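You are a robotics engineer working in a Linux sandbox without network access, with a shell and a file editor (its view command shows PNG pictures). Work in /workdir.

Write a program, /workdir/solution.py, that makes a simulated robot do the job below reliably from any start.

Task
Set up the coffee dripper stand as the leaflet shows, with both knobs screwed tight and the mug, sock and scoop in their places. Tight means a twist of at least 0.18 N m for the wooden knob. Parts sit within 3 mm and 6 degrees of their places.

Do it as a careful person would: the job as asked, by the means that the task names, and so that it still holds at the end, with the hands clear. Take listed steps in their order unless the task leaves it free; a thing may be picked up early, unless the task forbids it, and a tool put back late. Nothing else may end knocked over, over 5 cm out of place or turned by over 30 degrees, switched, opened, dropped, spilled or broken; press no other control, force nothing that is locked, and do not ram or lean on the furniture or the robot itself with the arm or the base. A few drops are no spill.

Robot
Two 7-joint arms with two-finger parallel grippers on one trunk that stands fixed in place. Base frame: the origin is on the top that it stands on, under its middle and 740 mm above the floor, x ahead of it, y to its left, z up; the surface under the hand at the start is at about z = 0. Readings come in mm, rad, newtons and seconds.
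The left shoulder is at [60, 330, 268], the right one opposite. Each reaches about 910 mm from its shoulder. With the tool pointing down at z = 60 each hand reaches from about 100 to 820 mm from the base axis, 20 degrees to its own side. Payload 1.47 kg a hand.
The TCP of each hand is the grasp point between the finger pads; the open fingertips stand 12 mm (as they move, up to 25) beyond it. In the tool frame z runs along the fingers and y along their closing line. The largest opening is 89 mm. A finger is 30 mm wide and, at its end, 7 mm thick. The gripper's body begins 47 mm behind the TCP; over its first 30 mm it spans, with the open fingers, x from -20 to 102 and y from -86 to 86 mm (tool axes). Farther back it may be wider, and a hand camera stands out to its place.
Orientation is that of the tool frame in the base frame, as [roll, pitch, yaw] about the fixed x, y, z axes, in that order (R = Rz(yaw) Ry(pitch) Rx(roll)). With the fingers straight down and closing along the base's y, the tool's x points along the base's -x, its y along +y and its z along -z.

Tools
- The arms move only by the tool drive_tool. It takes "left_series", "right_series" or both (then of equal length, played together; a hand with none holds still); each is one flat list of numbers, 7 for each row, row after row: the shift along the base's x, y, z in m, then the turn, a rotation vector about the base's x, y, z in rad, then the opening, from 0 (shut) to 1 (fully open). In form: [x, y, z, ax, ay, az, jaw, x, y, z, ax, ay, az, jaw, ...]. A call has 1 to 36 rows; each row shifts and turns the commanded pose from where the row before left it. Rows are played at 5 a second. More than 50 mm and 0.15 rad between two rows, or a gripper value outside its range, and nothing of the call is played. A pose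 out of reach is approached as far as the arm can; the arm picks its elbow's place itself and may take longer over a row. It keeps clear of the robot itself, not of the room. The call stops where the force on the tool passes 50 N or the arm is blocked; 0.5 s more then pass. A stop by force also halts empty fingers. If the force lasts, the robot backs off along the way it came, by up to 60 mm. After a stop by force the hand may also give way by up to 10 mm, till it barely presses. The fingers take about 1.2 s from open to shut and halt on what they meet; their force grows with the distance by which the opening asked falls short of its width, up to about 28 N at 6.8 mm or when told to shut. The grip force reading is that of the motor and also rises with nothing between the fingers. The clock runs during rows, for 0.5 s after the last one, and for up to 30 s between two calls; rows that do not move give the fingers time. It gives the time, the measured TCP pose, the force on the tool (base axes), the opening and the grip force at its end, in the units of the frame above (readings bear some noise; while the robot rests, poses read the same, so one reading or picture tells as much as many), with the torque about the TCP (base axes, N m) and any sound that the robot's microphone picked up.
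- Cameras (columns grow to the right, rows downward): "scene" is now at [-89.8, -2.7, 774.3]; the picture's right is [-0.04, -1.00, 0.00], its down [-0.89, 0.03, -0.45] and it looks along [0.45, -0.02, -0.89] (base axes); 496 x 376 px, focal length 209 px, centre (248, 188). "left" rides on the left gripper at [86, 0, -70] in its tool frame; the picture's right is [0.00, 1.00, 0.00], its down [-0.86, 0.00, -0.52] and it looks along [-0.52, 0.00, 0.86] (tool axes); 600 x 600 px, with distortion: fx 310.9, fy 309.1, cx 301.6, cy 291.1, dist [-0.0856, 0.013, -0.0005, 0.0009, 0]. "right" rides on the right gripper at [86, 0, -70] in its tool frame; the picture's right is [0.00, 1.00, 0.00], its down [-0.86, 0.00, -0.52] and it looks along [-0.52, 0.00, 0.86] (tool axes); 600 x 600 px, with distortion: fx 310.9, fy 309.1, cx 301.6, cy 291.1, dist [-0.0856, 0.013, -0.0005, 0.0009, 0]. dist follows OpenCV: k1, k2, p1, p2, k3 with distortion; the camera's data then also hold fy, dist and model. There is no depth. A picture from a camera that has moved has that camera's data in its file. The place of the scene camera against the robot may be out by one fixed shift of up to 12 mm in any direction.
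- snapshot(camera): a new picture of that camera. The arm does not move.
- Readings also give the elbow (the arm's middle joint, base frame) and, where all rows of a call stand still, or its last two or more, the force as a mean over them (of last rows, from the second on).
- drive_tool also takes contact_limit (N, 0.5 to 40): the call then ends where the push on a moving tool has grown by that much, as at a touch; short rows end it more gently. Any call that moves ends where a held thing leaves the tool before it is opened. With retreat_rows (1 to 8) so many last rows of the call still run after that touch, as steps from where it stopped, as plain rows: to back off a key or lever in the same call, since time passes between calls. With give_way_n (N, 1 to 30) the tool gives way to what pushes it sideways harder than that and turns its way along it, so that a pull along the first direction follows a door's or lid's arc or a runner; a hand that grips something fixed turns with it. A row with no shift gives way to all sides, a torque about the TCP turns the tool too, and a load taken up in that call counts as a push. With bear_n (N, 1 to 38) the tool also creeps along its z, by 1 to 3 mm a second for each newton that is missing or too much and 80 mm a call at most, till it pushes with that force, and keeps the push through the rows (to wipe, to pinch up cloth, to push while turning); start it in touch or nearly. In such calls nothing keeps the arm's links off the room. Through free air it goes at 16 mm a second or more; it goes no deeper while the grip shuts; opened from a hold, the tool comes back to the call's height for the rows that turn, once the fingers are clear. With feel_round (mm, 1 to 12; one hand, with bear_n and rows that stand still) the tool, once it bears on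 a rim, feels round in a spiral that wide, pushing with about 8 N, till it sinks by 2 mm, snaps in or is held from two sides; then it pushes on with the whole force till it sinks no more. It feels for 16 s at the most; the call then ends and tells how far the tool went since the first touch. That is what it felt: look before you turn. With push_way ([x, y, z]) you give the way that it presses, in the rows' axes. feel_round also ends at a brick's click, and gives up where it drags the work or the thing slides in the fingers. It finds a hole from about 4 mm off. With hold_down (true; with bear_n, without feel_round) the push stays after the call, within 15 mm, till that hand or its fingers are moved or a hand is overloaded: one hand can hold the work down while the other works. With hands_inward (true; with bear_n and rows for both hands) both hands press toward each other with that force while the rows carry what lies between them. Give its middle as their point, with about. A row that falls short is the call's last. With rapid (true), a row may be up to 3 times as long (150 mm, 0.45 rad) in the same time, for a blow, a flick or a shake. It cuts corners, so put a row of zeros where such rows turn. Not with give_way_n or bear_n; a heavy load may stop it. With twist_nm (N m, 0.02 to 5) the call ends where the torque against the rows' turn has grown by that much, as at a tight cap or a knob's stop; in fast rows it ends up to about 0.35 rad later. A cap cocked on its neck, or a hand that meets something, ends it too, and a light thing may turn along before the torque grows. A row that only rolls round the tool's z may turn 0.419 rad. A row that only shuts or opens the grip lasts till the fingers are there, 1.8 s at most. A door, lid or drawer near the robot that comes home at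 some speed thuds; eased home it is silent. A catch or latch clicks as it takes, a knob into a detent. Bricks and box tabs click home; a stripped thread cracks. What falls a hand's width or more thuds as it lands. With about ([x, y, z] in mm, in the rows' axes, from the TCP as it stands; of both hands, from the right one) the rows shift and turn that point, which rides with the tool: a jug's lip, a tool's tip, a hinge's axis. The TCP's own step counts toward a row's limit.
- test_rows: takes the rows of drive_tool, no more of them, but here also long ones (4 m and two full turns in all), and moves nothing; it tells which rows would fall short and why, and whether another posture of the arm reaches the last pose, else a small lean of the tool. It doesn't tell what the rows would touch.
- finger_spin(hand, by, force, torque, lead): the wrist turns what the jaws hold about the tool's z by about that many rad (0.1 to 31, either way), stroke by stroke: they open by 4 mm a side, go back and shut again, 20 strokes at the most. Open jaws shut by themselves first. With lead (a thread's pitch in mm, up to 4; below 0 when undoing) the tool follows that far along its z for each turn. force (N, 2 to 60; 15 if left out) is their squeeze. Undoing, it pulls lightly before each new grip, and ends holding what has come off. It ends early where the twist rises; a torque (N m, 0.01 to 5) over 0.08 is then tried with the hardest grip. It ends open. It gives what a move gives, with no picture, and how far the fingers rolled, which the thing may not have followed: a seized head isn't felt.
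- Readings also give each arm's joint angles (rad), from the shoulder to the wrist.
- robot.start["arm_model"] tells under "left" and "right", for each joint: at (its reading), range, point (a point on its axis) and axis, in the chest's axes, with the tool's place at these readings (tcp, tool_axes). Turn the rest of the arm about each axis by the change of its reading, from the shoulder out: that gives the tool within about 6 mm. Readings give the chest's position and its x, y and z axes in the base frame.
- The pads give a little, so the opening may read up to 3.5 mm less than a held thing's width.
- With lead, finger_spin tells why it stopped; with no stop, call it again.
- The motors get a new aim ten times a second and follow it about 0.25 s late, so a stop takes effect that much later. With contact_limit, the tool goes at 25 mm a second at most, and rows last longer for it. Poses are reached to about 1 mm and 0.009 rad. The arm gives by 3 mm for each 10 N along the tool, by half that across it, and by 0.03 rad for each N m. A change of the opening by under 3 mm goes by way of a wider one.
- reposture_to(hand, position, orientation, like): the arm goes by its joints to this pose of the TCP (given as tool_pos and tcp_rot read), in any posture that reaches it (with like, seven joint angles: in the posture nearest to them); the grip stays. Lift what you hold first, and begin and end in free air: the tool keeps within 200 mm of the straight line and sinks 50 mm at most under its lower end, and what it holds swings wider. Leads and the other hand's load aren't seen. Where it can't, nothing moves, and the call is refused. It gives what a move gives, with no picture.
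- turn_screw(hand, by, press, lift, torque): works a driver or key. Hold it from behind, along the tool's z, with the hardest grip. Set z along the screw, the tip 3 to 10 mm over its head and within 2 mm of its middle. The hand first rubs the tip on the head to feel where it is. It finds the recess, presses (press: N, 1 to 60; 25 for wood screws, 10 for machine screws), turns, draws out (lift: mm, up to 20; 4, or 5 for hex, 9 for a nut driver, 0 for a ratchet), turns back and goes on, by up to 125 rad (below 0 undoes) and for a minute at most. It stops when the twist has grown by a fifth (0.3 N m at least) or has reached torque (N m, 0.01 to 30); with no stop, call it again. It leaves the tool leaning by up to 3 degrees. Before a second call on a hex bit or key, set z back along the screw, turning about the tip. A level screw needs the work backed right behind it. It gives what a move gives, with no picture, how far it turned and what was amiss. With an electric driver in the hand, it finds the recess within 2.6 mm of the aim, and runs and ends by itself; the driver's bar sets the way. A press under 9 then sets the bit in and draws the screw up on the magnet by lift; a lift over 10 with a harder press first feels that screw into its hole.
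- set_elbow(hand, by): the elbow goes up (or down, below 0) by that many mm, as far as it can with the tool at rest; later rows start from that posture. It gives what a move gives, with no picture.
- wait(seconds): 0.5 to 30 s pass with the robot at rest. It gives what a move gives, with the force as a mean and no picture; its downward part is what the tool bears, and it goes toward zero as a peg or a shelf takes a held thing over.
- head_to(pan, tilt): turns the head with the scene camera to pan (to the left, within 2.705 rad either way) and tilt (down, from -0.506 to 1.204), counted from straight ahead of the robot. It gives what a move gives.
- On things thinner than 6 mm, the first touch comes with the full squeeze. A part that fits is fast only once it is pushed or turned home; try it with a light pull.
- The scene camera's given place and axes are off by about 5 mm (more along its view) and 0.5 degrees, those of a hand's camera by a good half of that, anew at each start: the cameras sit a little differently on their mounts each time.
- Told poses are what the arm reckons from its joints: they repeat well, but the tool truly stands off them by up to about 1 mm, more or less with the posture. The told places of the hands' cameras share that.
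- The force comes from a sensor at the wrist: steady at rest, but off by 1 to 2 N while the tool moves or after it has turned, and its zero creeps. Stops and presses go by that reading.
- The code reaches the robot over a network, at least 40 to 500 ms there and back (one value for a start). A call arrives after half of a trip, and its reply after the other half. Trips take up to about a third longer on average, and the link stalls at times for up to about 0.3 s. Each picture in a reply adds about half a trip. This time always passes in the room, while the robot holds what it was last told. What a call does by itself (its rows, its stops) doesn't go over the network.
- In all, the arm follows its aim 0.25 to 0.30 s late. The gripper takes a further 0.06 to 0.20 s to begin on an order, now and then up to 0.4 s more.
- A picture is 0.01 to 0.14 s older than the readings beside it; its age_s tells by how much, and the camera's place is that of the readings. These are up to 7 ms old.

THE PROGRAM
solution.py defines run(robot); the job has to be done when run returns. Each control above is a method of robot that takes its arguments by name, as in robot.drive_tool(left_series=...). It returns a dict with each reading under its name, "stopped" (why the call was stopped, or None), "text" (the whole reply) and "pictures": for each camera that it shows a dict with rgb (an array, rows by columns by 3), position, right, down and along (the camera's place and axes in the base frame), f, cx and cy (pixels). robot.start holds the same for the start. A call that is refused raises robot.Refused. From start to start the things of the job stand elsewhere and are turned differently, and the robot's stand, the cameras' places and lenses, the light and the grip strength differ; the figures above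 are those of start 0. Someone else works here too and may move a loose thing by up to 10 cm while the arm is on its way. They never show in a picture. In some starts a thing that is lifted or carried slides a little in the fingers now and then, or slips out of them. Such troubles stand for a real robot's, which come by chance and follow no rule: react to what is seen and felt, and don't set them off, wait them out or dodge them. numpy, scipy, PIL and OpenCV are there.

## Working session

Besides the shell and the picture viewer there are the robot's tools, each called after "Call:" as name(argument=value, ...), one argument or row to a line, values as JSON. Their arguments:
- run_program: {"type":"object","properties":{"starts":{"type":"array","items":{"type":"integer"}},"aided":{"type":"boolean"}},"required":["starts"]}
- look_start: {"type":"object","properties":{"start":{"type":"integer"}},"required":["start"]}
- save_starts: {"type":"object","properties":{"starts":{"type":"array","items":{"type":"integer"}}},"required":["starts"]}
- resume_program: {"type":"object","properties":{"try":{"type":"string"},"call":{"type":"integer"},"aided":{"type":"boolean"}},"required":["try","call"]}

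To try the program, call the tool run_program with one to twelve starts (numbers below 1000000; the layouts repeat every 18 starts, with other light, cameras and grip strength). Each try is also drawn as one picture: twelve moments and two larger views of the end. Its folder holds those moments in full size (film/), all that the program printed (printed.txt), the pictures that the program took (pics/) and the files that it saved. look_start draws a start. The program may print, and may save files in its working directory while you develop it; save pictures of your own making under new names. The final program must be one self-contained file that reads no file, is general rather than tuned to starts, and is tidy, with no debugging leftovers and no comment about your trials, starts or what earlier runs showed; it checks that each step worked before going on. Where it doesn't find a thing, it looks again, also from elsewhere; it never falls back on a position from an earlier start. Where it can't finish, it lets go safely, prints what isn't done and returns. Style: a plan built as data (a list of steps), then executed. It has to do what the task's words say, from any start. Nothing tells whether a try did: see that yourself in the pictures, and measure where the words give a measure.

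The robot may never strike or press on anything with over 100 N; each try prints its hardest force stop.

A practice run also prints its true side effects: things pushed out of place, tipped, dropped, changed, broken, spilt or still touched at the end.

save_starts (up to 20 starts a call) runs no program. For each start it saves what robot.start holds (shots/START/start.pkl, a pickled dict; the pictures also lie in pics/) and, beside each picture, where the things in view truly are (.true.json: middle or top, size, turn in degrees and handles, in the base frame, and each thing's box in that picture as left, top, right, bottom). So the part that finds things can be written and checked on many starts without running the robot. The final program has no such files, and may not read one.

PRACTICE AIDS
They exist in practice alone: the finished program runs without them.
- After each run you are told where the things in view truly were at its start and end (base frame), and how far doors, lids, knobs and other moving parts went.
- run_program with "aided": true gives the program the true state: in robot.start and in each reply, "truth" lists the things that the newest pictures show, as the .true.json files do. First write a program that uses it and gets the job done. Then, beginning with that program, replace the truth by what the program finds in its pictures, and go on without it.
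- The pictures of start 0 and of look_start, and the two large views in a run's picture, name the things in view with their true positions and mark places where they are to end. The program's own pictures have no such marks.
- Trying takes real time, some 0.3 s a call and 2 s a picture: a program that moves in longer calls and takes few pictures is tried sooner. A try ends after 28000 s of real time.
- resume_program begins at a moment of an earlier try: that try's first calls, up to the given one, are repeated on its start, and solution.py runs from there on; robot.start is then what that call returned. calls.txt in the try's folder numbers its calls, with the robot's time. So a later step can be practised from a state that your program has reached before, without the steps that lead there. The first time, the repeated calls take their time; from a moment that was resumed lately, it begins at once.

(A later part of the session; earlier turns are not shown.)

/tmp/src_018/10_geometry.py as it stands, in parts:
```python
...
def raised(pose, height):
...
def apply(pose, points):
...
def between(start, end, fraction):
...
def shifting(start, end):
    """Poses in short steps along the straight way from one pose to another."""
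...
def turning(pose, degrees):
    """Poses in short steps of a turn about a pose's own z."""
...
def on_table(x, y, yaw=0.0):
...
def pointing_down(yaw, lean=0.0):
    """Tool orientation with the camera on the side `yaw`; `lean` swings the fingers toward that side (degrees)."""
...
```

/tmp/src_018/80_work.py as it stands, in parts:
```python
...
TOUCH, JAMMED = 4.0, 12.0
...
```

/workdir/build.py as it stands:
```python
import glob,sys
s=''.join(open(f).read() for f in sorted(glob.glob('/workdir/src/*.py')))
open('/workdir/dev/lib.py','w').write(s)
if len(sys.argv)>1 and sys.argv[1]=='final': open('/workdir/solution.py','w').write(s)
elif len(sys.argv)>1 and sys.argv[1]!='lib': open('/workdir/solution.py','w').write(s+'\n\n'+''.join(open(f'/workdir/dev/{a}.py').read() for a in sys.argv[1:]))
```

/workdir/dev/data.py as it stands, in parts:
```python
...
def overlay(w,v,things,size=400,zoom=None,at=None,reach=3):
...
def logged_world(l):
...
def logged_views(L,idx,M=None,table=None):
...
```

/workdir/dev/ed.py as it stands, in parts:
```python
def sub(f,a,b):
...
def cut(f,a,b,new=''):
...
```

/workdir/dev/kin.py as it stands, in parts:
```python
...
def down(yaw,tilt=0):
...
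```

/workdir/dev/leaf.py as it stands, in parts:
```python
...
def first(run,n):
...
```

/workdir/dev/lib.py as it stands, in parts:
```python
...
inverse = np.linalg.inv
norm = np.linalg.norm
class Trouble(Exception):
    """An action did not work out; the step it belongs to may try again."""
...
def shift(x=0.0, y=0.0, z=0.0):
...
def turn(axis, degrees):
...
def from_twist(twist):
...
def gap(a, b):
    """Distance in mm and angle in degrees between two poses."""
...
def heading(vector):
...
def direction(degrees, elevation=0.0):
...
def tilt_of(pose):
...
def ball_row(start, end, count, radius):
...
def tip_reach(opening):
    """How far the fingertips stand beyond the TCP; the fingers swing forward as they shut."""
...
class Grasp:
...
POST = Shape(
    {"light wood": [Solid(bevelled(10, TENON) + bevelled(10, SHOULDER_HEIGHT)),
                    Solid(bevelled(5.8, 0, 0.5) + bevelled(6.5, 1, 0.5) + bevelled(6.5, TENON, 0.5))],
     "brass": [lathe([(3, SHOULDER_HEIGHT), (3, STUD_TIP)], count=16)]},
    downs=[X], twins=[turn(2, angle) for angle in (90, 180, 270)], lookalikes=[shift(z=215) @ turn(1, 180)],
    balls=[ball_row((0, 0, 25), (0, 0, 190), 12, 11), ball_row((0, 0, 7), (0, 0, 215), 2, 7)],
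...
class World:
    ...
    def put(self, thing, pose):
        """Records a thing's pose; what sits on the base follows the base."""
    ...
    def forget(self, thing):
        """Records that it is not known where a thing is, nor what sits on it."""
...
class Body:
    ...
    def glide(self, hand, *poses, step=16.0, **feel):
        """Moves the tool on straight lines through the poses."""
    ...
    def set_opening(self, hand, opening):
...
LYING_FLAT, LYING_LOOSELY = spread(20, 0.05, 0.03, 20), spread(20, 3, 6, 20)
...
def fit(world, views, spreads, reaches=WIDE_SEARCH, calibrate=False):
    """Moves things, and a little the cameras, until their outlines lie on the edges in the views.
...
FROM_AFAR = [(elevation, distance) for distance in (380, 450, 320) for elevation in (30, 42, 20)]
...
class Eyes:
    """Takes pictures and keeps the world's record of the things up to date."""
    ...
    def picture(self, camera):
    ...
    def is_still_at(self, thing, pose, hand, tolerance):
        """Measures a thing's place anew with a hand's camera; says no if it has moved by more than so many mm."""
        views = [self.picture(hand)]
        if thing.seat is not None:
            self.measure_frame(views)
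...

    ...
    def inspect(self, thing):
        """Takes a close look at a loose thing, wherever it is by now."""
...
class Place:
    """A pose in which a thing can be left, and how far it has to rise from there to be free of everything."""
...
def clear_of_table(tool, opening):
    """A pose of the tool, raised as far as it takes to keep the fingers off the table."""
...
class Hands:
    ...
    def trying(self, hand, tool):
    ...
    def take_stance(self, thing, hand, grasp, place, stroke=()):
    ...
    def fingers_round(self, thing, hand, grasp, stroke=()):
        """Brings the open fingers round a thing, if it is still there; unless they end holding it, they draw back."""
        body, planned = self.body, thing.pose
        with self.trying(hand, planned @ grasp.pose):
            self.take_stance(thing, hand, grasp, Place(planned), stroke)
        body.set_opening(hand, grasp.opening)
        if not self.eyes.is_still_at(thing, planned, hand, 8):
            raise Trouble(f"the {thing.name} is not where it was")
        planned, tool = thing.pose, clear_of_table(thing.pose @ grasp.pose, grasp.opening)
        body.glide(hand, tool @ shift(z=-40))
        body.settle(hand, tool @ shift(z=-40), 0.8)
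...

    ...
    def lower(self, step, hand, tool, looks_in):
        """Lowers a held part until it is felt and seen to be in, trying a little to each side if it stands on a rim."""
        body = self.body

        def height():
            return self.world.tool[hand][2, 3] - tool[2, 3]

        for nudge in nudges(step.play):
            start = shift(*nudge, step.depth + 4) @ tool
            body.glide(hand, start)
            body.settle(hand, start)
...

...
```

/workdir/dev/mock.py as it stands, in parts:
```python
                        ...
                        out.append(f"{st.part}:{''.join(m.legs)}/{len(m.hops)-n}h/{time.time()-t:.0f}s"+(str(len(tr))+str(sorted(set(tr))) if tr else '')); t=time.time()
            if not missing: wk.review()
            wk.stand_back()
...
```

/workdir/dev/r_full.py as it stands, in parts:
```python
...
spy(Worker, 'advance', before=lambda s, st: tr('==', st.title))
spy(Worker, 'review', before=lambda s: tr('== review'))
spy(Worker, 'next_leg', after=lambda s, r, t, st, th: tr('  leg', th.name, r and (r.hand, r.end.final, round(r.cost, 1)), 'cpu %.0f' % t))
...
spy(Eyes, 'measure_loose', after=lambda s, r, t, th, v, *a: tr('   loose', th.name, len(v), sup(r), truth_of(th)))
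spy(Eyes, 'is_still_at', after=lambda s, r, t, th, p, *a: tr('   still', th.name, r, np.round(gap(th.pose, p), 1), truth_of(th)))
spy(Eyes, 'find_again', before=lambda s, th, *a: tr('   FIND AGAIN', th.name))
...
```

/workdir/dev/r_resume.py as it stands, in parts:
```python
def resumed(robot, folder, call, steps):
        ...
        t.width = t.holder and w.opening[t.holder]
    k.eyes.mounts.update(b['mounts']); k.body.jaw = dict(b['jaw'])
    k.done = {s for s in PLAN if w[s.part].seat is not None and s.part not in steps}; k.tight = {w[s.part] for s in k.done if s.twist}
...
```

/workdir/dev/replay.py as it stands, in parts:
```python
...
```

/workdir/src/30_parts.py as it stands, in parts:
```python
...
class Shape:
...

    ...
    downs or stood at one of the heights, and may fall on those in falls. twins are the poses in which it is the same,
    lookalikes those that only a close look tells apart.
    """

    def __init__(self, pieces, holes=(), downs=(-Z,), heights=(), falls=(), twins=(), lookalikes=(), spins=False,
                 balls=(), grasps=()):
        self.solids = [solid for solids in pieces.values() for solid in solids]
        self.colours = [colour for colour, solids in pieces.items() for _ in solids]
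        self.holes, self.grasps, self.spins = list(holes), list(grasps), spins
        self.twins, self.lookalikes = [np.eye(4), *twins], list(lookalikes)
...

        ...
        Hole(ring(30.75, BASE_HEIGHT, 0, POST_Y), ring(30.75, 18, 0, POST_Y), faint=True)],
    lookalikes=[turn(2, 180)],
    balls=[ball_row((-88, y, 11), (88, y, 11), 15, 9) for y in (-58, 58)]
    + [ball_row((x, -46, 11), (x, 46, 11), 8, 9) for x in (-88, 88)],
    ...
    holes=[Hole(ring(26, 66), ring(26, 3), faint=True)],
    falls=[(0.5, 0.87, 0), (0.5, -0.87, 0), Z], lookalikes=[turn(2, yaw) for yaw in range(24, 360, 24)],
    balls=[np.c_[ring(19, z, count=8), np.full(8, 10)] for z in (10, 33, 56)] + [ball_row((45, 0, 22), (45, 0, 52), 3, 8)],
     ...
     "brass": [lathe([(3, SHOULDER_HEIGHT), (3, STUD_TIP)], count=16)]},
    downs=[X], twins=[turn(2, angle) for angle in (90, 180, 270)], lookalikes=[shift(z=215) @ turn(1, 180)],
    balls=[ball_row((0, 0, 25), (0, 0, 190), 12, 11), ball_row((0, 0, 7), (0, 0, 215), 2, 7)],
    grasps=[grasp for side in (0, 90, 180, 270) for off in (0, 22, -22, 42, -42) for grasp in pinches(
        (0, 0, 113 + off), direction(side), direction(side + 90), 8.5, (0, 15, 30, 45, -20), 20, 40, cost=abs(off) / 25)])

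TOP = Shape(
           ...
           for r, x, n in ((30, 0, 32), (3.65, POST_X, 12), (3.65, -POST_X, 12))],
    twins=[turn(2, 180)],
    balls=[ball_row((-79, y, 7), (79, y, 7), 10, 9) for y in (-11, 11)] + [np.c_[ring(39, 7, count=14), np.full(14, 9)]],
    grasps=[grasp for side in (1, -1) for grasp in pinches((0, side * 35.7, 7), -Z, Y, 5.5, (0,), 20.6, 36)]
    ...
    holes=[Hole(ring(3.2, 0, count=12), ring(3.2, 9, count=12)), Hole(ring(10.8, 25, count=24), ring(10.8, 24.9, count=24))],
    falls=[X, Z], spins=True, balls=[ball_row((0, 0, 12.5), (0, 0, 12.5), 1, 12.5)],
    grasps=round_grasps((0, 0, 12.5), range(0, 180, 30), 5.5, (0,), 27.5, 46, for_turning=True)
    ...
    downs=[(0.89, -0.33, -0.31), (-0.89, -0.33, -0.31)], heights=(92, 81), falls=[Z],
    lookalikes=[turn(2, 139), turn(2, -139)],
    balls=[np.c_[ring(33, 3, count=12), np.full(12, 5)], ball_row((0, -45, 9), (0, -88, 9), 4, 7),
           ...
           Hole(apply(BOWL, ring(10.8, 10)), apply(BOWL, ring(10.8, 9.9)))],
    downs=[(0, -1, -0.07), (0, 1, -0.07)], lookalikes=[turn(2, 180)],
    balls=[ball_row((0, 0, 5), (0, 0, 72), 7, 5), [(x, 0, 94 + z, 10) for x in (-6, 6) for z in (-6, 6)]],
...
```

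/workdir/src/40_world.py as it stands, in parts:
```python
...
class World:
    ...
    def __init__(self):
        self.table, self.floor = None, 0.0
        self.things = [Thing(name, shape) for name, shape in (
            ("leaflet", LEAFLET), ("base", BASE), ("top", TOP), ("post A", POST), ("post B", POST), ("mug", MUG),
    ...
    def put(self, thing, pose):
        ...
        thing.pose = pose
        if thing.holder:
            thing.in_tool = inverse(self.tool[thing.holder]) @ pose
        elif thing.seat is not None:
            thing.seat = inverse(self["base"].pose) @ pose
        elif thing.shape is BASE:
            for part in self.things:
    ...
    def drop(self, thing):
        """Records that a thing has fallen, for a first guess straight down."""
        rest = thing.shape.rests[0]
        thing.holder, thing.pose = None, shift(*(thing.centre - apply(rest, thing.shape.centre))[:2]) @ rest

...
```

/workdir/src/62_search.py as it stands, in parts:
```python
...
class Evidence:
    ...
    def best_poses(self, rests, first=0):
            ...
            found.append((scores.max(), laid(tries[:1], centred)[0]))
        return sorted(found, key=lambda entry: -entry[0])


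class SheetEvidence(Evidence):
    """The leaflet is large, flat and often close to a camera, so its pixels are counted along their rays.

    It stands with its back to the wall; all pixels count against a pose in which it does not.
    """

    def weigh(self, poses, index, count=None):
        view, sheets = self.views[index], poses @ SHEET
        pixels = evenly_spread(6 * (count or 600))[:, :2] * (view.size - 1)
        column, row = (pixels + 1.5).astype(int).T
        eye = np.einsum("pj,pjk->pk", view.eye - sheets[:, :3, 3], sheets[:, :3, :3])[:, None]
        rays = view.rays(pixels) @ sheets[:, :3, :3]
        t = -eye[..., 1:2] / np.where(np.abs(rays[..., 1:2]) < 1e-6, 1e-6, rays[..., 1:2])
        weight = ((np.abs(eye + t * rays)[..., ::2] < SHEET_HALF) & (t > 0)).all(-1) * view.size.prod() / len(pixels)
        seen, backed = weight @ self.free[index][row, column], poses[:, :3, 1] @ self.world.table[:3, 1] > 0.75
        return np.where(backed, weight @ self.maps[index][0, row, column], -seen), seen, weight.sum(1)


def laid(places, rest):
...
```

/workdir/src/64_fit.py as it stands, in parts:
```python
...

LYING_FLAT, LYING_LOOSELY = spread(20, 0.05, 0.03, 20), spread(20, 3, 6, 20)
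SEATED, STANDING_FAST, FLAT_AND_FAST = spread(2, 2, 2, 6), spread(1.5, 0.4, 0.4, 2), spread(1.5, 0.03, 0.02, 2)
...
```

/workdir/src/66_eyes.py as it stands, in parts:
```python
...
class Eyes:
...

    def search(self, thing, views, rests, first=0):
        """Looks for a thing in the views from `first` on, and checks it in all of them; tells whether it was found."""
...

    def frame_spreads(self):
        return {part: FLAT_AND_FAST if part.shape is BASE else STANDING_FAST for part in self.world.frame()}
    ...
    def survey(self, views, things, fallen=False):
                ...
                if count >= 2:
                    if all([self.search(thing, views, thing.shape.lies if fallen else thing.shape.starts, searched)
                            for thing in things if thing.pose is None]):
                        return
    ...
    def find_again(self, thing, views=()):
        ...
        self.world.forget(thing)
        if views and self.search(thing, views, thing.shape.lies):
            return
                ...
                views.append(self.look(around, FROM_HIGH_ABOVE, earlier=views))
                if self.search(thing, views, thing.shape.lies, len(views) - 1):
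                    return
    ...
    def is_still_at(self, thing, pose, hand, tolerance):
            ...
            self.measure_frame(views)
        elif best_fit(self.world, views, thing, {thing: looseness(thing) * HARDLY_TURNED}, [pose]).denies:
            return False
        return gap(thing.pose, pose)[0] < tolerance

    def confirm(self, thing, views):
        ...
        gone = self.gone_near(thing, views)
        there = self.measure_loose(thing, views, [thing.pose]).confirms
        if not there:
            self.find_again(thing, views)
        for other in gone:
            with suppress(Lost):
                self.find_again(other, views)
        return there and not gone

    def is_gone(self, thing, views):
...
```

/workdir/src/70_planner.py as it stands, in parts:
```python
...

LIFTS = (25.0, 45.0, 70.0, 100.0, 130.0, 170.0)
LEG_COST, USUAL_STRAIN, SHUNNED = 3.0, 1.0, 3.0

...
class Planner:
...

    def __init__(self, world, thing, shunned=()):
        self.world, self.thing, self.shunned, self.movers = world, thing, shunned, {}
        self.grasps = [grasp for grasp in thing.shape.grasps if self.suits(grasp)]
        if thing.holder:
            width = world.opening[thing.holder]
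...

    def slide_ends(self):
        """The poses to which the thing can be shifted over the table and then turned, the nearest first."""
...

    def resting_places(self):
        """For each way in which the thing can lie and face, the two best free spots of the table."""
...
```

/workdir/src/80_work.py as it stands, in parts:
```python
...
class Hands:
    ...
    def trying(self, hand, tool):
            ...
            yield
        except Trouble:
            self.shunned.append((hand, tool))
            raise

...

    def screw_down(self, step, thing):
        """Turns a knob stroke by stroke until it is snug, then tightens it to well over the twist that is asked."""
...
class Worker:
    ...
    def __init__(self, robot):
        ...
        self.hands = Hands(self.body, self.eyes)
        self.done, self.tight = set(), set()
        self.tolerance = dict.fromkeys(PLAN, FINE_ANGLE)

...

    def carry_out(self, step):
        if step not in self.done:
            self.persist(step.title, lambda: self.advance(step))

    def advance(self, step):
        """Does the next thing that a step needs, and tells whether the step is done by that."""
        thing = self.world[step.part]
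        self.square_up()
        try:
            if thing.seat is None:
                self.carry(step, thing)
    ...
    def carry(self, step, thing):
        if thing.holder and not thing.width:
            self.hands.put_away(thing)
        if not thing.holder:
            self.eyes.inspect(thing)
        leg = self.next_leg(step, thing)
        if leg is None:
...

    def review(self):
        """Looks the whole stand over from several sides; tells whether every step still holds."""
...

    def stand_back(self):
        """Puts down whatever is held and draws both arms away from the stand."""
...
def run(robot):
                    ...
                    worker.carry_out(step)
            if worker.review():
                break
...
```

```bash
cd /workdir; cp -r src /tmp/src_026; cat > /tmp/e4.py <<'E'
import sys; sys.path.insert(0,'/workdir/dev')
from ed import *
P='30_parts.py'
sub(P,'''    lookalikes those that only a close look tells apart.
''','''    lookalikes those that only a close look tells apart. In a close look, at least the share `crisp` of its outline shows.
''')
sub(P,'''spins=False,
                 balls=(), grasps=()):''','''spins=False,
                 crisp=0.5, balls=(), grasps=()):''')
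sub(P,"self.holes, self.grasps, self.spins = list(holes), list(grasps), spins","self.holes, self.grasps, self.spins, self.crisp = list(holes), list(grasps), spins, crisp")
sub(P,'''    lookalikes=[turn(2, 180)],
    balls=[ball_row((-88''','''    lookalikes=[turn(2, 180)], crisp=0.8,
    balls=[ball_row((-88''')
sub(P,"for yaw in range(24, 360, 24)],","for yaw in range(24, 360, 24)], crisp=0.68,")
sub(P,'''    downs=[X], twins=[turn(2, angle) for angle in (90, 180, 270)], lookalikes=[shift(z=215) @ turn(1, 180)],
''','''    downs=[X], twins=[turn(2, angle) for angle in (90, 180, 270)], lookalikes=[shift(z=215) @ turn(1, 180)], crisp=0.85,
''')
sub(P,'''    grasps=[grasp for side in (0, 90, 180, 270) for off in (0, 22, -22, 42, -42) for grasp in pinches(
        (0, 0, 113 + off), direction(side), direction(side + 90), 8.5, (0, 15, 30, 45, -20), 20, 40, cost=abs(off) / 25)])
''','''    grasps=[grasp for side in (0, 90, 180, 270) for off in (0, 22, -22, 42, -42, 62, -62, 78, -78) for grasp in pinches(
        (0, 0, 113 + off), direction(side), direction(side + 90), 8.5, (0, 15, 30, 45, -20) if abs(off) < 50 else (0, 30),
        20, 40, cost=abs(off) / 25 + 3 * (abs(off) > 50))])
''')
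sub(P,'''    twins=[turn(2, 180)],
''','''    twins=[turn(2, 180)], crisp=0.72,
''')
sub(P,"falls=[X, Z], spins=True, balls","falls=[X, Z], spins=True, crisp=0.55, balls")
sub(P,"lookalikes=[turn(2, 139), turn(2, -139)],","lookalikes=[turn(2, 139), turn(2, -139)], crisp=0.72,")
sub(P,"(0, 1, -0.07)], lookalikes=[turn(2, 180)],","(0, 1, -0.07)], lookalikes=[turn(2, 180)], crisp=0.8,")

S='62_search.py'
sub(S,'''        return sorted(found, key=lambda entry: -entry[0])

''','''        return sorted(found, key=lambda entry: -entry[0])

    def best_shifted(self, pose):
        """A pose, shifted over the table to where it fits best within a hand's width."""
        for ticks in (np.arange(-112, 113, 8), np.arange(-8, 9, 2)):
            poses = laid(np.array([(x, y, 0.0) for x in ticks for y in ticks]), pose)
            pose = poses[self.score(poses).argmax()]
        return pose

    def best_propped(self, poses):
        """The pose near some others that fits best, if the thing may be raised and tilted in any way."""
        random, centre, tries = np.random.default_rng(2), shift(*self.shape.centre), np.array(poses)
        for size in (1.0, 1.0, 0.8, 0.6, 0.45, 0.3, 0.2, 0.13, 0.08):
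            twists = random.normal(0, size, (600, 6)) * (16, 16, 16, 0.25, 0.25, 0.1)
            moves = np.array([centre @ from_twist(twist) @ inverse(centre) for twist in twists])
            tries = np.r_[tries, tries[random.integers(len(tries), size=len(moves))] @ moves]
            tries[:, 2, 3] = np.maximum(tries[:, 2, 3], -(tries[:, 2, :3] @ self.shape.corners.T).min(1))
            tries = tries[np.argsort(-self.score(tries))[:15]]
        return tries[0]

''')
F='64_fit.py'
sub(F,"LYING_FLAT, LYING_LOOSELY = spread(20, 0.05, 0.03, 20), spread(20, 3, 6, 20)","LYING_FLAT, LYING_LOOSELY, PROPPED = spread(20, 0.05, 0.03, 20), spread(20, 3, 6, 20), spread(10, 10, 10, 10)")
Y='66_eyes.py'
cut(Y,"    def search(self, thing, views, rests, first=0):","    def frame_spreads(self):",'''    def search(self, thing, views, first=0, fallen=True):
        """Looks for a thing in the views from `first` on, and checks it in all of them; tells whether it was found."""
        shape, evidence = thing.shape, Evidence(self.world, views, thing)
        found, support = evidence.best_poses(shape.lies if fallen else shape.starts, first), Support(0, 0)
        poses = [pose for score, pose in found if score > 0.6 * found[0][0] and evidence.judge(pose)[0] > 0.25]
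        if poses:
            self.world.put(thing, poses[0])
            support = self.measure_loose(thing, views, poses)
        if found and fallen and len(views) > 1 and support.share < shape.crisp and shape is not BASE:
            flat, thing.pose = thing.pose, evidence.best_propped([pose for _, pose in found])
            propped = self.measure_loose(thing, views, [thing.pose], PROPPED)
            if propped.confirms and propped.share > support.share + 0.08 and evidence.judge(thing.pose)[0] > 0.4:
                return True
            thing.pose = flat
        if not support.confirms:
            self.world.forget(thing)
        return support.confirms

    def measure_loose(self, thing, views, poses, deviations=None):
        """Fits a thing that lies by itself, from each of some poses and from their lookalikes."""
        poses = [pose @ change for pose in poses for change in [np.eye(4), *thing.shape.lookalikes]]
        return best_fit(self.world, views, thing, {thing: looseness(thing) if deviations is None else deviations}, poses)

    def likely_poses(self, thing, views):
        """Where a loose thing was, and where its colours put it if that is elsewhere."""
        shifted = Evidence(self.world, views, thing).best_shifted(thing.pose)
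        return [thing.pose, shifted] if gap(shifted, thing.pose)[0] > 6 else [thing.pose]

''')
sub(Y,'''                    if all([self.search(thing, views, thing.shape.lies if fallen else thing.shape.starts, searched)
                            for thing in things if thing.pose is None]):''','''                    if all([self.search(thing, views, searched, fallen) for thing in things if thing.pose is None]):''')
sub(Y,"if views and self.search(thing, views, thing.shape.lies):","if views and self.search(thing, views):")
sub(Y,"if self.search(thing, views, thing.shape.lies, len(views) - 1):","if self.search(thing, views, len(views) - 1):")
sub(Y,'''        elif best_fit(self.world, views, thing, {thing: looseness(thing) * HARDLY_TURNED}, [pose]).denies:
''','''        elif best_fit(self.world, views, thing, {thing: looseness(thing) * HARDLY_TURNED},
                      self.likely_poses(thing, views)).denies:
''')
sub(Y,'''        there = self.measure_loose(thing, views, [thing.pose]).confirms
        if not there:
            self.find_again(thing, views)
        for other in gone:
            with suppress(Lost):
                self.find_again(other, views)
        return there and not gone
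''','''        before, support = thing.centre, self.measure_loose(thing, views, self.likely_poses(thing, views))
        there = support.confirms and norm(thing.centre - before) < 30
        if not support.confirms:
            self.find_again(thing, views)
        elif there and support.share < thing.shape.crisp:
            self.find_again(thing, self.look_round(landmarks_of(thing), FROM_ABOVE, [thing], 2, views))
        for other in gone:
            with suppress(Lost):
                self.find_again(other, views)
        return there and not gone
''')
E
python3 /tmp/e4.py && python3 build.py lib; grep -n "is_still_at" src/*
```

```text
src/66_eyes.py:222:    def is_still_at(self, thing, pose, hand, tolerance):
src/80_work.py:106:        if not self.eyes.is_still_at(thing, planned, hand, 8):
src/80_work.py:114:            if thing.seat is None and not self.eyes.is_still_at(thing, planned, hand, 5):
```

```bash
cd /workdir; cat > /tmp/e5.py <<'E'
import sys; sys.path.insert(0,'/workdir/dev')
from ed import *
Y='66_eyes.py'; W='80_work.py'
sub(Y,"    def is_still_at(self, thing, pose, hand, tolerance):","    def is_still_there(self, thing, hand, tolerance):")
sub(Y,'''        views = [self.picture(hand)]
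        if thing.seat is not None:''','''        pose, views = thing.pose, [self.picture(hand)]
        if thing.seat is not None:''')
sub(W,'''        body, planned = self.body, thing.pose
        with self.trying(hand, planned @ grasp.pose):
            self.take_stance(thing, hand, grasp, Place(planned), stroke)
        body.set_opening(hand, grasp.opening)
        if not self.eyes.is_still_at(thing, planned, hand, 8):
            raise Trouble(f"the {thing.name} is not where it was")
        planned, tool = thing.pose, clear_of_table(thing.pose @ grasp.pose, grasp.opening)
''','''        body = self.body
        with self.trying(hand, thing.pose @ grasp.pose):
            self.take_stance(thing, hand, grasp, Place(thing.pose), stroke)
        body.set_opening(hand, grasp.opening)
        if not self.eyes.is_still_there(thing, hand, 8):
            raise Trouble(f"the {thing.name} is not where it was")
        tool = clear_of_table(thing.pose @ grasp.pose, grasp.opening)
''')
sub(W,"not self.eyes.is_still_at(thing, planned, hand, 5):","not self.eyes.is_still_there(thing, hand, 5):")
sub('dev/r_full.py',"spy(Eyes, 'is_still_at', after=lambda s, r, t, th, p, *a: tr('   still', th.name, r, np.round(gap(th.pose, p), 1), truth_of(th)))","spy(Eyes, 'is_still_there', after=lambda s, r, t, th, *a: tr('   still', th.name, r, truth_of(th)))")
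E
python3 /tmp/e5.py; python3 build.py lib; cat > /tmp/t1.py <<'E'
import sys,time; sys.path.insert(0,'/workdir/dev')
from replay import *
import lib
KIND={'post':'dripper post','top':'dripper top','mug':'enamel mug','sock':'cotton coffee sock','scoop':'coffee scoop','knob':'wooden knob','base':'dripper base'}
def err(t,l):
    items=[x for x in l['truth'] or [] if x['name']==KIND[t.name.split()[0]]]
    return min([norm(x['centre']-t.centre) for x in items],default=np.nan) if t.pose is not None else np.nan
for run in sys.argv[1:]:
    L={l['call']:l for l in load(run)}; out=[]; seen=set()
    for line in open(f'/workdir/runs/{run}/trace.txt'):
        f=line.split()
        if f[2] not in('still','loose') or int(f[0]) not in L or int(f[0]) in seen or int(f[0])<45: continue
        seen.add(int(f[0])); name=f[3]+(' '+f[4] if f[4] in 'AB' else ''); l=L[int(f[0])]
        if name.split()[0] not in KIND: continue
        M={k:v.copy() for k,v in l['mounts'].items()}; v=logged_views([l],[0],M)[0]; w=logged_world(l); t=w[name]
        if t.pose is None or t.seat is not None: continue
        e=Eyes.__new__(Eyes); e.world=w; e.picture=lambda h:v
        e0=err(t,l); P=e.likely_poses(t,[v]); t0=time.time()
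        if f[2]=='still': r=e.is_still_there(t,'left',8); s=''
        else: s=e.measure_loose(t,[v],P); r=s.confirms; s='%.2f'%s.share
        if err(t,l)>3.5 or not r or e0>10: out.append(f"{f[0]} {f[2]} {name} n{len(P)} {r} {s} e {e0:.0f}->{err(t,l):.0f}")
    print(run,len(seen),'; '.join(out),flush=True)
E
export OMP_NUM_THREADS=1 OPENBLAS_NUM_THREADS=1; cd runs; (python3 /tmp/t1.py $(ls -d 024_*) > /tmp/o1.txt 2>&1 &); python3 /tmp/t1.py $(ls -d 026_*) > /tmp/o2.txt 2>&1; sleep 20; cat /tmp/o1.txt /tmp/o2.txt | cut -c1-700
```

```text
024_start145 46 47 loose base n2 True 0.99 e 1->4; 291 still knob A n2 False  e 80->1; 293 loose knob A n2 True 0.80 e 80->1
024_start146 35 
024_start147 44 50 loose base n2 True 0.93 e 4->7; 244 still knob A n2 False  e 67->2; 246 loose knob A n2 True 0.81 e 67->1; 442 loose sock n1 True 0.94 e 1->4; 462 loose sock n1 True 0.96 e 1->4
024_start149 42 112 loose post A n2 False 0.19 e 26->26
024_start150 35 566 loose sock n1 True 0.90 e 2->4; 592 loose sock n1 True 0.85 e 3->5; 607 loose sock n2 True 0.93 e 5->6
024_start151 36 
024_start152 35 53 loose base n1 True 1.00 e 6->5
024_start153 42 45 loose base n2 True 1.00 e 53->2; 71 loose base n2 True 0.63 e 54->3; 533 still scoop n1 True  e 4->4; 537 still scoop n1 True  e 4->4; 542 loose scoop n2 True 0.51 e 74->40
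024_start154 33 48 loose base n1 True 0.93 e 1->4; 439 loose sock n1 True 0.93 e 2->5
024_start155 42 445 loose sock n1 True 0.96 e 1->4
024_start158 25 89 loose post A n2 True 0.97 e 3->4; 91 loose post B n2 True 0.97 e 3->4; 93 loose post A n1 True 0.99 e 4->4; 139 still post B n2 False  e 66->2; 142 loose post B n2 True 1.00 e 66->2; 292 still top n1 False  e 1->1
024_start166 39 129 still post B n2 False  e 81->1; 132 loose post B n2 True 0.98 e 81->1; 525 loose post B n2 False 0.00 e 19->19
026_start162 43 379 still post B n2 False  e 85->2; 381 loose post B n2 True 0.84 e 85->3; 687 loose sock n1 True 0.87 e 2->5; 693 still sock n1 True  e 5->4; 697 still sock n1 True  e 4->4; 759 loose scoop n2 True 0.59 e 75->71; 774 loose scoop n2 False 0.05 e 57->57
026_start165 39 433 loose sock n1 True 0.94 e 2->4; 441 still sock n1 True  e 3->4; 451 loose sock n1 True 0.96 e 2->5
026_start168 34 412 loose sock n1 True 0.81 e 2->5; 419 still sock n1 True  e 3->4
026_start171 34 
026_start172 45 45 loose base n1 True 1.00 e 2->4; 116 loose post A n2 False 0.14 e 33->33; 118 loose post A n1 True 0.58 e 18->23; 122 still post A n2 False  e 23->23; 124 loose post A n2 True 0.69 e 23->18; 126 still post A n1 True  e 18->17; 129 still post A n2 True  e 17->18; 132 loose post A n1 True 0.64 e 18->18; 134 still post A n2 False  e 18->18; 136 loose post A n1 True 0.63 e 18->19; 138 still post A n2 False  e 19->17; 142 still post A n1 False  e 19->19; 145 loose post A n1 True 0.74 e 19->18; 147 still post A n1 True  e 18->17; 151 still post A n1 True  e 17->17; 154 loose post A n1 True 0.64 e 17->19; 156 still post A n2 False  e 19->18; 158 loose post A n1 True 0.74 e 19->18;
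026_start174 16 120 still post B n2 False  e 64->24; 124 still post B n2 False  e 63->1; 144 loose post B n2 True 1.00 e 64->1; 148 still post B n2 False  e 58->17; 151 still post B n2 False  e 57->1; 154 loose post B n2 True 1.00 e 46->2; 157 still post B n2 False  e 27->8; 161 still post B n2 False  e 21->8
026_start175 33 
026_start176 34 185 loose post A n2 False 0.16 e 27->27
026_start177 41 48 still mug n2 False  e 64->1; 50 loose mug n2 True 0.90 e 64->2; 528 loose sock n1 True 0.90 e 2->5; 533 still sock n1 True  e 5->4; 537 still sock n1 True  e 4->5
026_start178 34 
026_start179 38 431 loose sock n2 True 0.94 e 12->4
026_start184 34 46 loose mug n2 True 0.73 e 90->2
```

```bash
cd /workdir; cat > /tmp/t2.py <<'E'
import sys,time; sys.path.insert(0,'/workdir/dev')
from replay import *
L={l['call']:l for l in load('026_start172')}; ims=[]
for calls in ((116,118),(116,118,124),(118,124,132),(122,129,132),(124,132,136)):
    ls=[L[c] for c in calls]; M={k:v.copy() for k,v in ls[-1]['mounts'].items()}
    V=logged_views(ls,range(len(ls)),M); w=logged_world(ls[-1]); t=w['post A']; e=Eyes.__new__(Eyes); e.world=w
    w.forget(t); t0=time.time(); r=e.search(t,V); s=fit(w,V,{t:LYING_FLAT},(2.5,))[t]
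    print(calls,r,t.centre,tilt_of(t.pose).round(),heading(t.pose[:3,2]).round(),t.pose[2,:3],s,'%.1fs'%(time.time()-t0))
    if len(ims)<8: ims+=[overlay(w,v,[t],350) for v in V]
print([x for x in L[118]['truth'] if 'post' in x['name']][1]['centre'])
tile(ims,4)
E
export OMP_NUM_THREADS=1 OPENBLAS_NUM_THREADS=1; python3 /tmp/t2.py
```

```text
(116, 118) True [249.59 -95.31  28.  ] 101.0 -127.0 [-0.98  0.05 -0.19] Support(share=np.float64(0.9421841541755889), count=np.int64(467)) 1.8s
(116, 118, 124) True [249.67 -94.93  25.58] 100.0 -127.0 [-0.98  0.1  -0.18] Support(share=np.float64(0.9148311306901615), count=np.int64(681)) 2.9s
(118, 124, 132) True [249.64 -94.55  24.11] 100.0 -127.0 [-0.97  0.13 -0.18] Support(share=np.float64(0.916030534351145), count=np.int64(655)) 2.7s
(122, 129, 132) True [250.1  -95.97  28.74] 101.0 -127.0 [ 0.98  0.   -0.19] Support(share=np.float64(0.9874651810584958), count=np.int64(718)) 2.9s
(124, 132, 136) True [249.83 -94.01  22.63] 99.0 -127.0 [ 0.98 -0.12 -0.16] Support(share=np.float64(0.9338461538461539), count=np.int64(650)) 2.7s
[249.0, -97.0, 27.0]
```

```bash
cd /workdir; cat > /tmp/e6.py <<'E'
import sys; sys.path.insert(0,'/workdir/dev')
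from ed import *
W='80_work.py'; N='70_planner.py'; D='40_world.py'
sub(N,'''    def __init__(self, world, thing, shunned=()):
        self.world, self.thing, self.shunned, self.movers = world, thing, shunned, {}
        self.grasps = [grasp for grasp in thing.shape.grasps if self.suits(grasp)]
''','''    def __init__(self, world, thing, shunned=(), grasps=None):
        self.world, self.thing, self.shunned, self.movers = world, thing, shunned, {}
        self.grasps = [grasp for grasp in grasps or thing.shape.grasps if self.suits(grasp)]
''')
cut(N,"    def slide_ends(self):","    def resting_places(self):",'''    def sliding_room(self, poses):
        """The room that the thing has, to other things and to the table's edge, in each of some poses."""
        balls = self.thing.shape.balls
        points = np.array([apply(pose, balls[:, :3]) for pose in poses])
        return np.minimum(self.mover("left", 0).room(points, balls[:, 3], floor=False),
                          self.world.inside_table(points).min(1) - 30)

    def slide_ends(self):
        """The poses to which the thing can be shifted over the table and then turned, the nearest first."""
        start, ends = self.thing.pose, []
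        least = min(self.sliding_room([start])[0] - 0.5, 4)
        for distance, azimuth in [(0, 0), *itertools.product((35, 70, 110), range(0, 360, 30))]:
            shifted = shift(*distance * direction(azimuth)) @ start
            for angle in range(-125, 126, 25) if self.sliding_room(shifting(start, shifted)).min() >= least else ():
                if self.sliding_room(turning(shifted, angle)).min() >= least:
                    ends.append((distance + abs(angle), shifted @ turn(2, angle)))
        return [pose for _, pose in sorted(ends, key=lambda end: end[0])]

    def shoves(self):
        """(stroke, places of the shut fingers) for each way of pushing the thing along an axis, the roomiest first."""
        thing, found = self.thing, []
        corners = apply(thing.pose, thing.shape.corners) - thing.centre
        lengthwise = heading(np.linalg.svd(corners[:, :2], full_matrices=False)[2][0])
        for azimuth in lengthwise + np.arange(0, 360, 90):
            stroke = shifting(thing.pose, shift(*SHOVE * direction(azimuth)) @ thing.pose)
            room = self.sliding_room([thing.pose, *stroke])
            behind = on_table(*thing.centre[:2], azimuth) @ shift(x=(corners @ direction(azimuth)).min() - 24)
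            tools = [behind @ shift(0, aside, tip_reach(0) + 4) @ pointing_down(yaw)
                     for aside in (0, 7, -7) for yaw in range(0, 360, 90)]
            if room.min() > min(room[0], 0) - 3:
                found.append((room.mean(), stroke, [Grasp(inverse(thing.pose) @ tool, 0, 0, 0, True) for tool in tools]))
        return [way[1:] for way in sorted(found, key=lambda way: -way[0])]

''')
sub(N,"LIFTS = (25.0, 45.0, 70.0, 100.0, 130.0, 170.0)\n","LIFTS, SHOVE = (25.0, 45.0, 70.0, 100.0, 130.0, 170.0), 95.0\n")
sub(W,'''    def screw_down(self, step, thing):''','''    def shove(self, thing):
        """Pushes a thing that the fingers cannot get round over the table, toward where it has more room."""
        for stroke, pushes in self.planner(thing).shoves():
            with suppress(Trouble):
                hand, push = Planner(self.world, thing, self.shunned, pushes).turning_key(stroke)
                with self.fingers_round(thing, hand, push, stroke):
                    self.body.glide(hand, *self.free_tools(thing, hand, push, stroke), step=6, contact_limit=JAMMED)
                    self.body.glide(hand, between(self.world.tool[hand], thing.pose @ push.pose, 0.1))
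                return

    def screw_down(self, step, thing):''')
sub(W,'''            if thing.holder:
                self.hands.put_away(thing)
            raise Trouble(f"no way''','''            if thing.holder:
                self.hands.put_away(thing)
            else:
                self.hands.shove(thing)
            raise Trouble(f"no way''')
sub(W,'''        if thing.holder and not thing.width:
            self.hands.put_away(thing)
        if not thing.holder:
            self.eyes.inspect(thing)
''','''        if thing.holder and (not thing.width or self.misses >= 3):
            self.hands.put_away(thing)
        if not thing.holder:
            self.misses = 0
            self.eyes.inspect(thing)
''')
sub(W,'''        except Trouble:
            body.glide(hand, raised(world.tool[hand], tool[2, 3]''','''        except Trouble:
            self.misses += 1
            body.glide(hand, raised(world.tool[hand], tool[2, 3]''')
sub(W,'''        self.done, self.tight = set(), set()
''','''        self.done, self.tight, self.misses = set(), set(), 0
''')
sub(W,'''    def carry_out(self, step):
        if step not in self.done:
            self.persist(step.title, lambda: self.advance(step))
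''','''    def carry_out(self, step):
        """Gets a step done; if something fell meanwhile, the earlier steps are looked over and mended."""
        if step not in self.done:
            self.persist(step.title, lambda: self.advance(step))
        if self.world.shaken:
            self.world.shaken, earlier = False, [other for other in PLAN if other in self.done]
            self.review(earlier)
            for other in earlier:
                self.carry_out(other)
''')
cut(W,"    def review(self):","    def stand_back(self):",'''    def review(self, steps):
        """Looks the stand over from several sides; tells whether all of some steps still hold."""
        parts = [self.world[step.part] for step in steps]
        views = self.eyes.look_round(np.concatenate([landmarks_of(part)[:4] for part in parts]), FROM_AFAR, parts, 3)
        for step in steps:
            try:
                self.check(step, views)
            except Trouble as trouble:
                print(f"{step.title}: {trouble}")
        return self.done.issuperset(steps)

''')
sub(W,"if worker.review():","if worker.review(PLAN):")
sub(D,'''        self.table, self.floor = None, 0.0
''','''        self.table, self.floor, self.shaken = None, 0.0, False
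''')
sub(D,'''        """Records that a thing has fallen, for a first guess straight down."""
        rest = thing.shape.rests[0]
''','''        """Records that a thing has fallen, for a first guess straight down, and may have shaken the stand."""
        rest, self.shaken = thing.shape.rests[0], True
''')
sub('dev/r_full.py',"before=lambda s: tr('== review'))","before=lambda s, *a: tr('== review'))\nspy(Hands, 'shove', before=lambda s, th: tr('   SHOVE', th.name))\nspy(Hands, 'put_away', before=lambda s, th: tr('   PUT AWAY', th.name))")
sub('dev/mock.py',"wk.review()","wk.review(PLAN)")
E
python3 /tmp/e6.py; python3 build.py lib; sed -n 140,151p src/10_geometry.py; sed -n 200,215p src/40_world.py; cat > /tmp/v2.py <<'E'
import sys,time; sys.path.insert(0,'/workdir/dev')
from replay import *
w,e,V,L=case('026_start176',191,1); t=w['post A']
p=Planner(w,t); pl=Place(t.pose); sq,st=p.guesses(pl); print(pl.lift,len(p.grasps),np.isfinite(sq).sum(),np.isfinite(sq+st).sum())
for dz in (0,-25,-50):
  t.pose=t.pose@shift(z=dz*(dz==-25)+(-25)*(dz==-50)); p=Planner(w,t); print(dz,np.isfinite(p.guesses(Place(t.pose))[0]).sum())
  for stroke,pushes in p.shoves():
    t0=time.time(); q=Planner(w,t,(),pushes)
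    try:
        h,g=q.turning_key(stroke); st=next(q.stances(h,g,Place(t.pose,lift=25)))
        print((stroke[-1][:3,3]-t.pose[:3,3]).round(),len(q.grasps),h,g.pose[:3,3].round(),len(q.free_way(h,g,st,stroke)),len(stroke),time.time()-t0)
    except Trouble as x: print(x)
E
python3 /tmp/v2.py
```

```text
def on_table(x, y, yaw=0.0):
    return shift(x, y) @ turn(2, yaw)


def pointing_down(yaw, lean=0.0):
    """Tool orientation with the camera on the side `yaw`; `lean` swings the fingers toward that side (degrees)."""
    return turn(2, yaw) @ turn(0, 180) @ turn(1, lean)


# --------------------------------------------------------------------------------------------------------- shapes
        count = np.cumprod(self.arm_room(np.array(passed))[1:] >= 0).sum()
        while count and self.straight_way(passed[count], tools[count - 1] @ shift(z=-APPROACH)) is None:
            count -= 1
        return passed[1:1 + count]

    def route(self, start, goal, winding=True):
        """Postures that lead from start to goal by straight moves of the joints, or None; winding ways take long to find."""
        ends = np.array([start, goal])
        ends_room = self.arm_room(ends)[:, None]

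        def advance(a, b):
            """b if the move from a to b is free, or else a posture short of what is in the way."""
            line = np.linspace(a, b, int(np.abs(b - a) @ JOINT_LEVER / 25) + 2)
            for first in range(0, len(line), 24):
                samples = line[first:first + 24]
                allowed = (ends_room - 1 + 0.03 * np.abs(samples - ends[:, None]) @ JOINT_LEVER).min(0)
45.0 256 10 10
0 10
no hand can get at the post A to turn it
[-81. -50.   0.] 12 right [-19.   7. -24.] 8 8 0.6637578010559082
-25 6
no hand can get at the post A to turn it
[-81. -50.   0.] 12 right [-19.   7. -24.] 8 8 0.6585705280303955
-50 8
no hand can get at the post A to turn it
[-81. -50.   0.] 12 right [-19.   7. -24.] 8 8 0.5592429637908936
```

```bash
cd /workdir; cat > dev/r_case.py <<'E'
def run(robot):
    POST.grasps[:] = [g for g in POST.grasps if g.cost < 3]
    resumed(robot, '026_start176', 187, ['post A'])
E
sed -i 's/    k.eyes.mounts.update/    w.shaken = True; k.eyes.mounts.update/' dev/r_resume.py; python3 build.py logged r_full r_resume r_case
```

```text
(no output)
```

Call:
resume_program(
  try="026_start176",
  call=187,
  aided=true,
)

```text
start 176: the program ran to its end; ended at 412 s after 54 calls; force stops 0; side effects: none; picture: runs/027_start176/film.png
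truly, at the start (base frame, mm): dripper base middle [186.0, 206.0, 11.0], turned 119.0 degrees; dripper post middle [292.0, 62.0, 10.0], turned 132.0 degrees; dripper post middle [287.0, -32.0, 10.0], turned 141.0 degrees; dripper top middle [-112.0, 349.0, 7.0], turned -32.0 degrees; enamel mug middle [527.0, -57.0, 33.0], turned 155.0 degrees; cotton coffee sock middle [246.0, -205.0, 60.0], turned 124.0 degrees; coffee scoop middle [3.0, 526.0, 9.0], turned -100.0 degrees; wooden knob middle [-74.0, 208.0, 13.0], turned -40.0 degrees; wooden knob middle [-5.0, 209.0, 13.0], turned 52.0 degrees; clay beaker middle [222.0, -221.0, 46.0], turned 132.0 degrees
truly, at the end (base frame, mm): dripper base middle [241.0, 200.0, 11.0], turned 119.0 degrees; dripper post middle [204.0, 257.0, 118.0], turned 119.0 degrees; dripper post middle [270.0, 139.0, 118.0], turned 29.0 degrees; dripper top middle [-112.0, 349.0, 7.0], turned -32.0 degrees; enamel mug middle [249.0, 199.0, 51.0], turned 1.0 degrees; cotton coffee sock middle [246.0, -205.0, 60.0], turned 124.0 degrees; coffee scoop middle [3.0, 526.0, 9.0], turned -100.0 degrees; wooden knob middle [-74.0, 208.0, 13.0], turned -40.0 degrees; wooden knob middle [-5.0, 209.0, 13.0], turned 52.0 degrees; clay beaker middle [222.0, -221.0, 46.0], turned 132.0 degrees
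VERDICT mug [1 1 0] t0 y1; post A [0 1 0] t0; post B [0 0 0] t0; top [-349  151 -207] t0; knob A [-275   71 -220] t0; knob B [-209  -48 -220] t0; sock [ -16 -417 -129] t0 y5; scoop [-244  245  -52] t86 y141
```

```bash
cd /workdir; cut -c1-150 runs/027_start176/trace.txt;  cat > dev/r_case.py <<'E'
def run(robot): resumed(robot, '026_start172', 118, ['post A', 'post B'])
E
python3 build.py logged r_full r_resume r_case
```

```text
 187  329 == left post into its socket
 189  331    loose post A 1 0.78/146 belief [222.4   1.7  10. ] -151/90 true [287.0, 58.0, 10.0] 31/90
 191  334    loose post A 1 0.98/261 belief [286.7  58.1  10. ] -165/90 true [287.0, 58.0, 10.0] 31/90
 193  339    loose post A 1 0.99/171 belief [285.6  59.2  10. ] 71/90 true [287.0, 58.0, 10.0] 31/90
 193  339   leg post A ('left', True, np.float64(4.7)) cpu 0
 197  347    still post A True belief [286.7  57.4  10. ] 71/90 true [287.0, 58.0, 10.0] 31/90
 200  350    still post A True belief [286.5  57.3  10. ] 71/90 true [287.0, 58.0, 10.0] 31/90
 201  352    grip left 20.1 20
 211  369    on stand post A 3 0.86/583 [ 2.4 44.   0.4 90.2] belief [270.4 137.4 161.8] -151/1 true [271.0, 138.0, 161.0] 29/1
 218  379     touch True [ 0.5  0.4 15.6]
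 221  382     touch True [-0.5  1.1 15.7]
 228  392     touch True [ 0.4 -1.2  0.9]
 231  394    on stand post A 2 0.92/446 [ 1.6  1.7  0.3 89.9] belief [268.6 137.8 119.5] -151/0 true [270.0, 139.0, 118.0] 29/0
 231  394    lower True [ 0.1 -1.9  0. ]
 235  399    on stand post A 2 0.94/550 [ 0.6  0.2  0.3 90. ] belief [268.7 138.1 118. ] -151/0 true [270.0, 139.0, 118.0] 29/0
 235  399   checked post A True [ 0.  0.  0. 90.]
 235  399 == review
 241  412    on stand mug 3 0.69/235 [ 0.9  0.   0.  -0.1] belief [246.2 198.   50.7] 0/0 true [249.0, 199.0, 51.0] 1/0
 241  412   checked mug True [ 0.   0.   0.  -0.1]
 241  412    on stand post A 3 0.93/396 [ 0.8 -0.   0.1 90. ] belief [267.5 137.6 117.8] -151/0 true [270.0, 139.0, 118.0] 29/0
 241  412   checked post A True [ 0.  0.  0. 90.]
 241  412    on stand post B 3 0.97/281 [ 1.1  0.5  0.4 90. ] belief [201.5 257.  118.2] -151/0 true [204.0, 257.0, 118.0] 119/0
 241  412   checked post B True [ 0.  0.  0. 90.]
 241  412 VERDICT mug [1 1 0] t0 y1; post A [0 1 0] t0; post B [0 0 0] t0; top [-349  151 -207] t0; knob A [-275   71 -220] t0; knob B [-209  -48 -220
```

Call:
resume_program(
  try="026_start172",
  call=118,
  aided=true,
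)

```text
start 172: the program ran to its end; ended at 934 s after 436 calls; force stops 0; side effects: none; picture: runs/028_start172/film.png
truly, at the start (base frame, mm): dripper base middle [384.0, -11.0, 11.0], turned -14.0 degrees; dripper post middle [196.0, -19.0, 10.0], turned 49.0 degrees; dripper post middle [212.0, -143.0, 10.0], turned 44.0 degrees; dripper top middle [514.0, 297.0, 7.0], turned -136.0 degrees; enamel mug middle [217.0, -238.0, 33.0], turned -56.0 degrees; cotton coffee sock middle [-40.0, -162.0, 15.0], turned -132.0 degrees; coffee scoop middle [587.0, 166.0, 9.0], turned 91.0 degrees; wooden knob middle [520.0, 59.0, 13.0], turned 106.0 degrees; wooden knob middle [796.0, 253.0, 13.0], turned -40.0 degrees; leaflet middle [418.0, 528.0, 133.0], turned 45.0 degrees; scoop block middle [679.0, 283.0, 13.0], turned 45.0 degrees; clay beaker middle [64.0, -106.0, 46.0], turned 45.0 degrees
truly, at the end (base frame, mm): dripper base middle [383.0, -13.0, 11.0], turned -13.0 degrees; dripper post middle [451.0, -24.0, 118.0], turned 167.0 degrees; dripper post middle [319.0, 7.0, 118.0], turned -13.0 degrees; dripper top middle [514.0, 297.0, 7.0], turned -136.0 degrees; enamel mug middle [379.0, -17.0, 51.0], turned -131.0 degrees; cotton coffee sock middle [-40.0, -162.0, 15.0], turned -132.0 degrees; coffee scoop middle [587.0, 166.0, 9.0], turned 91.0 degrees; wooden knob middle [520.0, 59.0, 13.0], turned 106.0 degrees; wooden knob middle [796.0, 253.0, 13.0], turned -40.0 degrees; scoop block middle [679.0, 283.0, 13.0], turned 45.0 degrees; clay beaker middle [64.0, -106.0, 46.0], turned 45.0 degrees
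left post into its socket: the post A did not go in
left post into its socket: the post A did not go in
left post into its socket: the post A did not go in
VERDICT mug [ 2 -1  0] t0 y1; post A [1 0 0] t0; post B [ 1 -1  0] t0; top [ 130  305 -207] t0; knob A [ 202   52 -220] t0; knob B [  70   82 -220] t0; sock [-418 -126 -174] t72 y-119; scoop [148 237 -52] t86 y104
```

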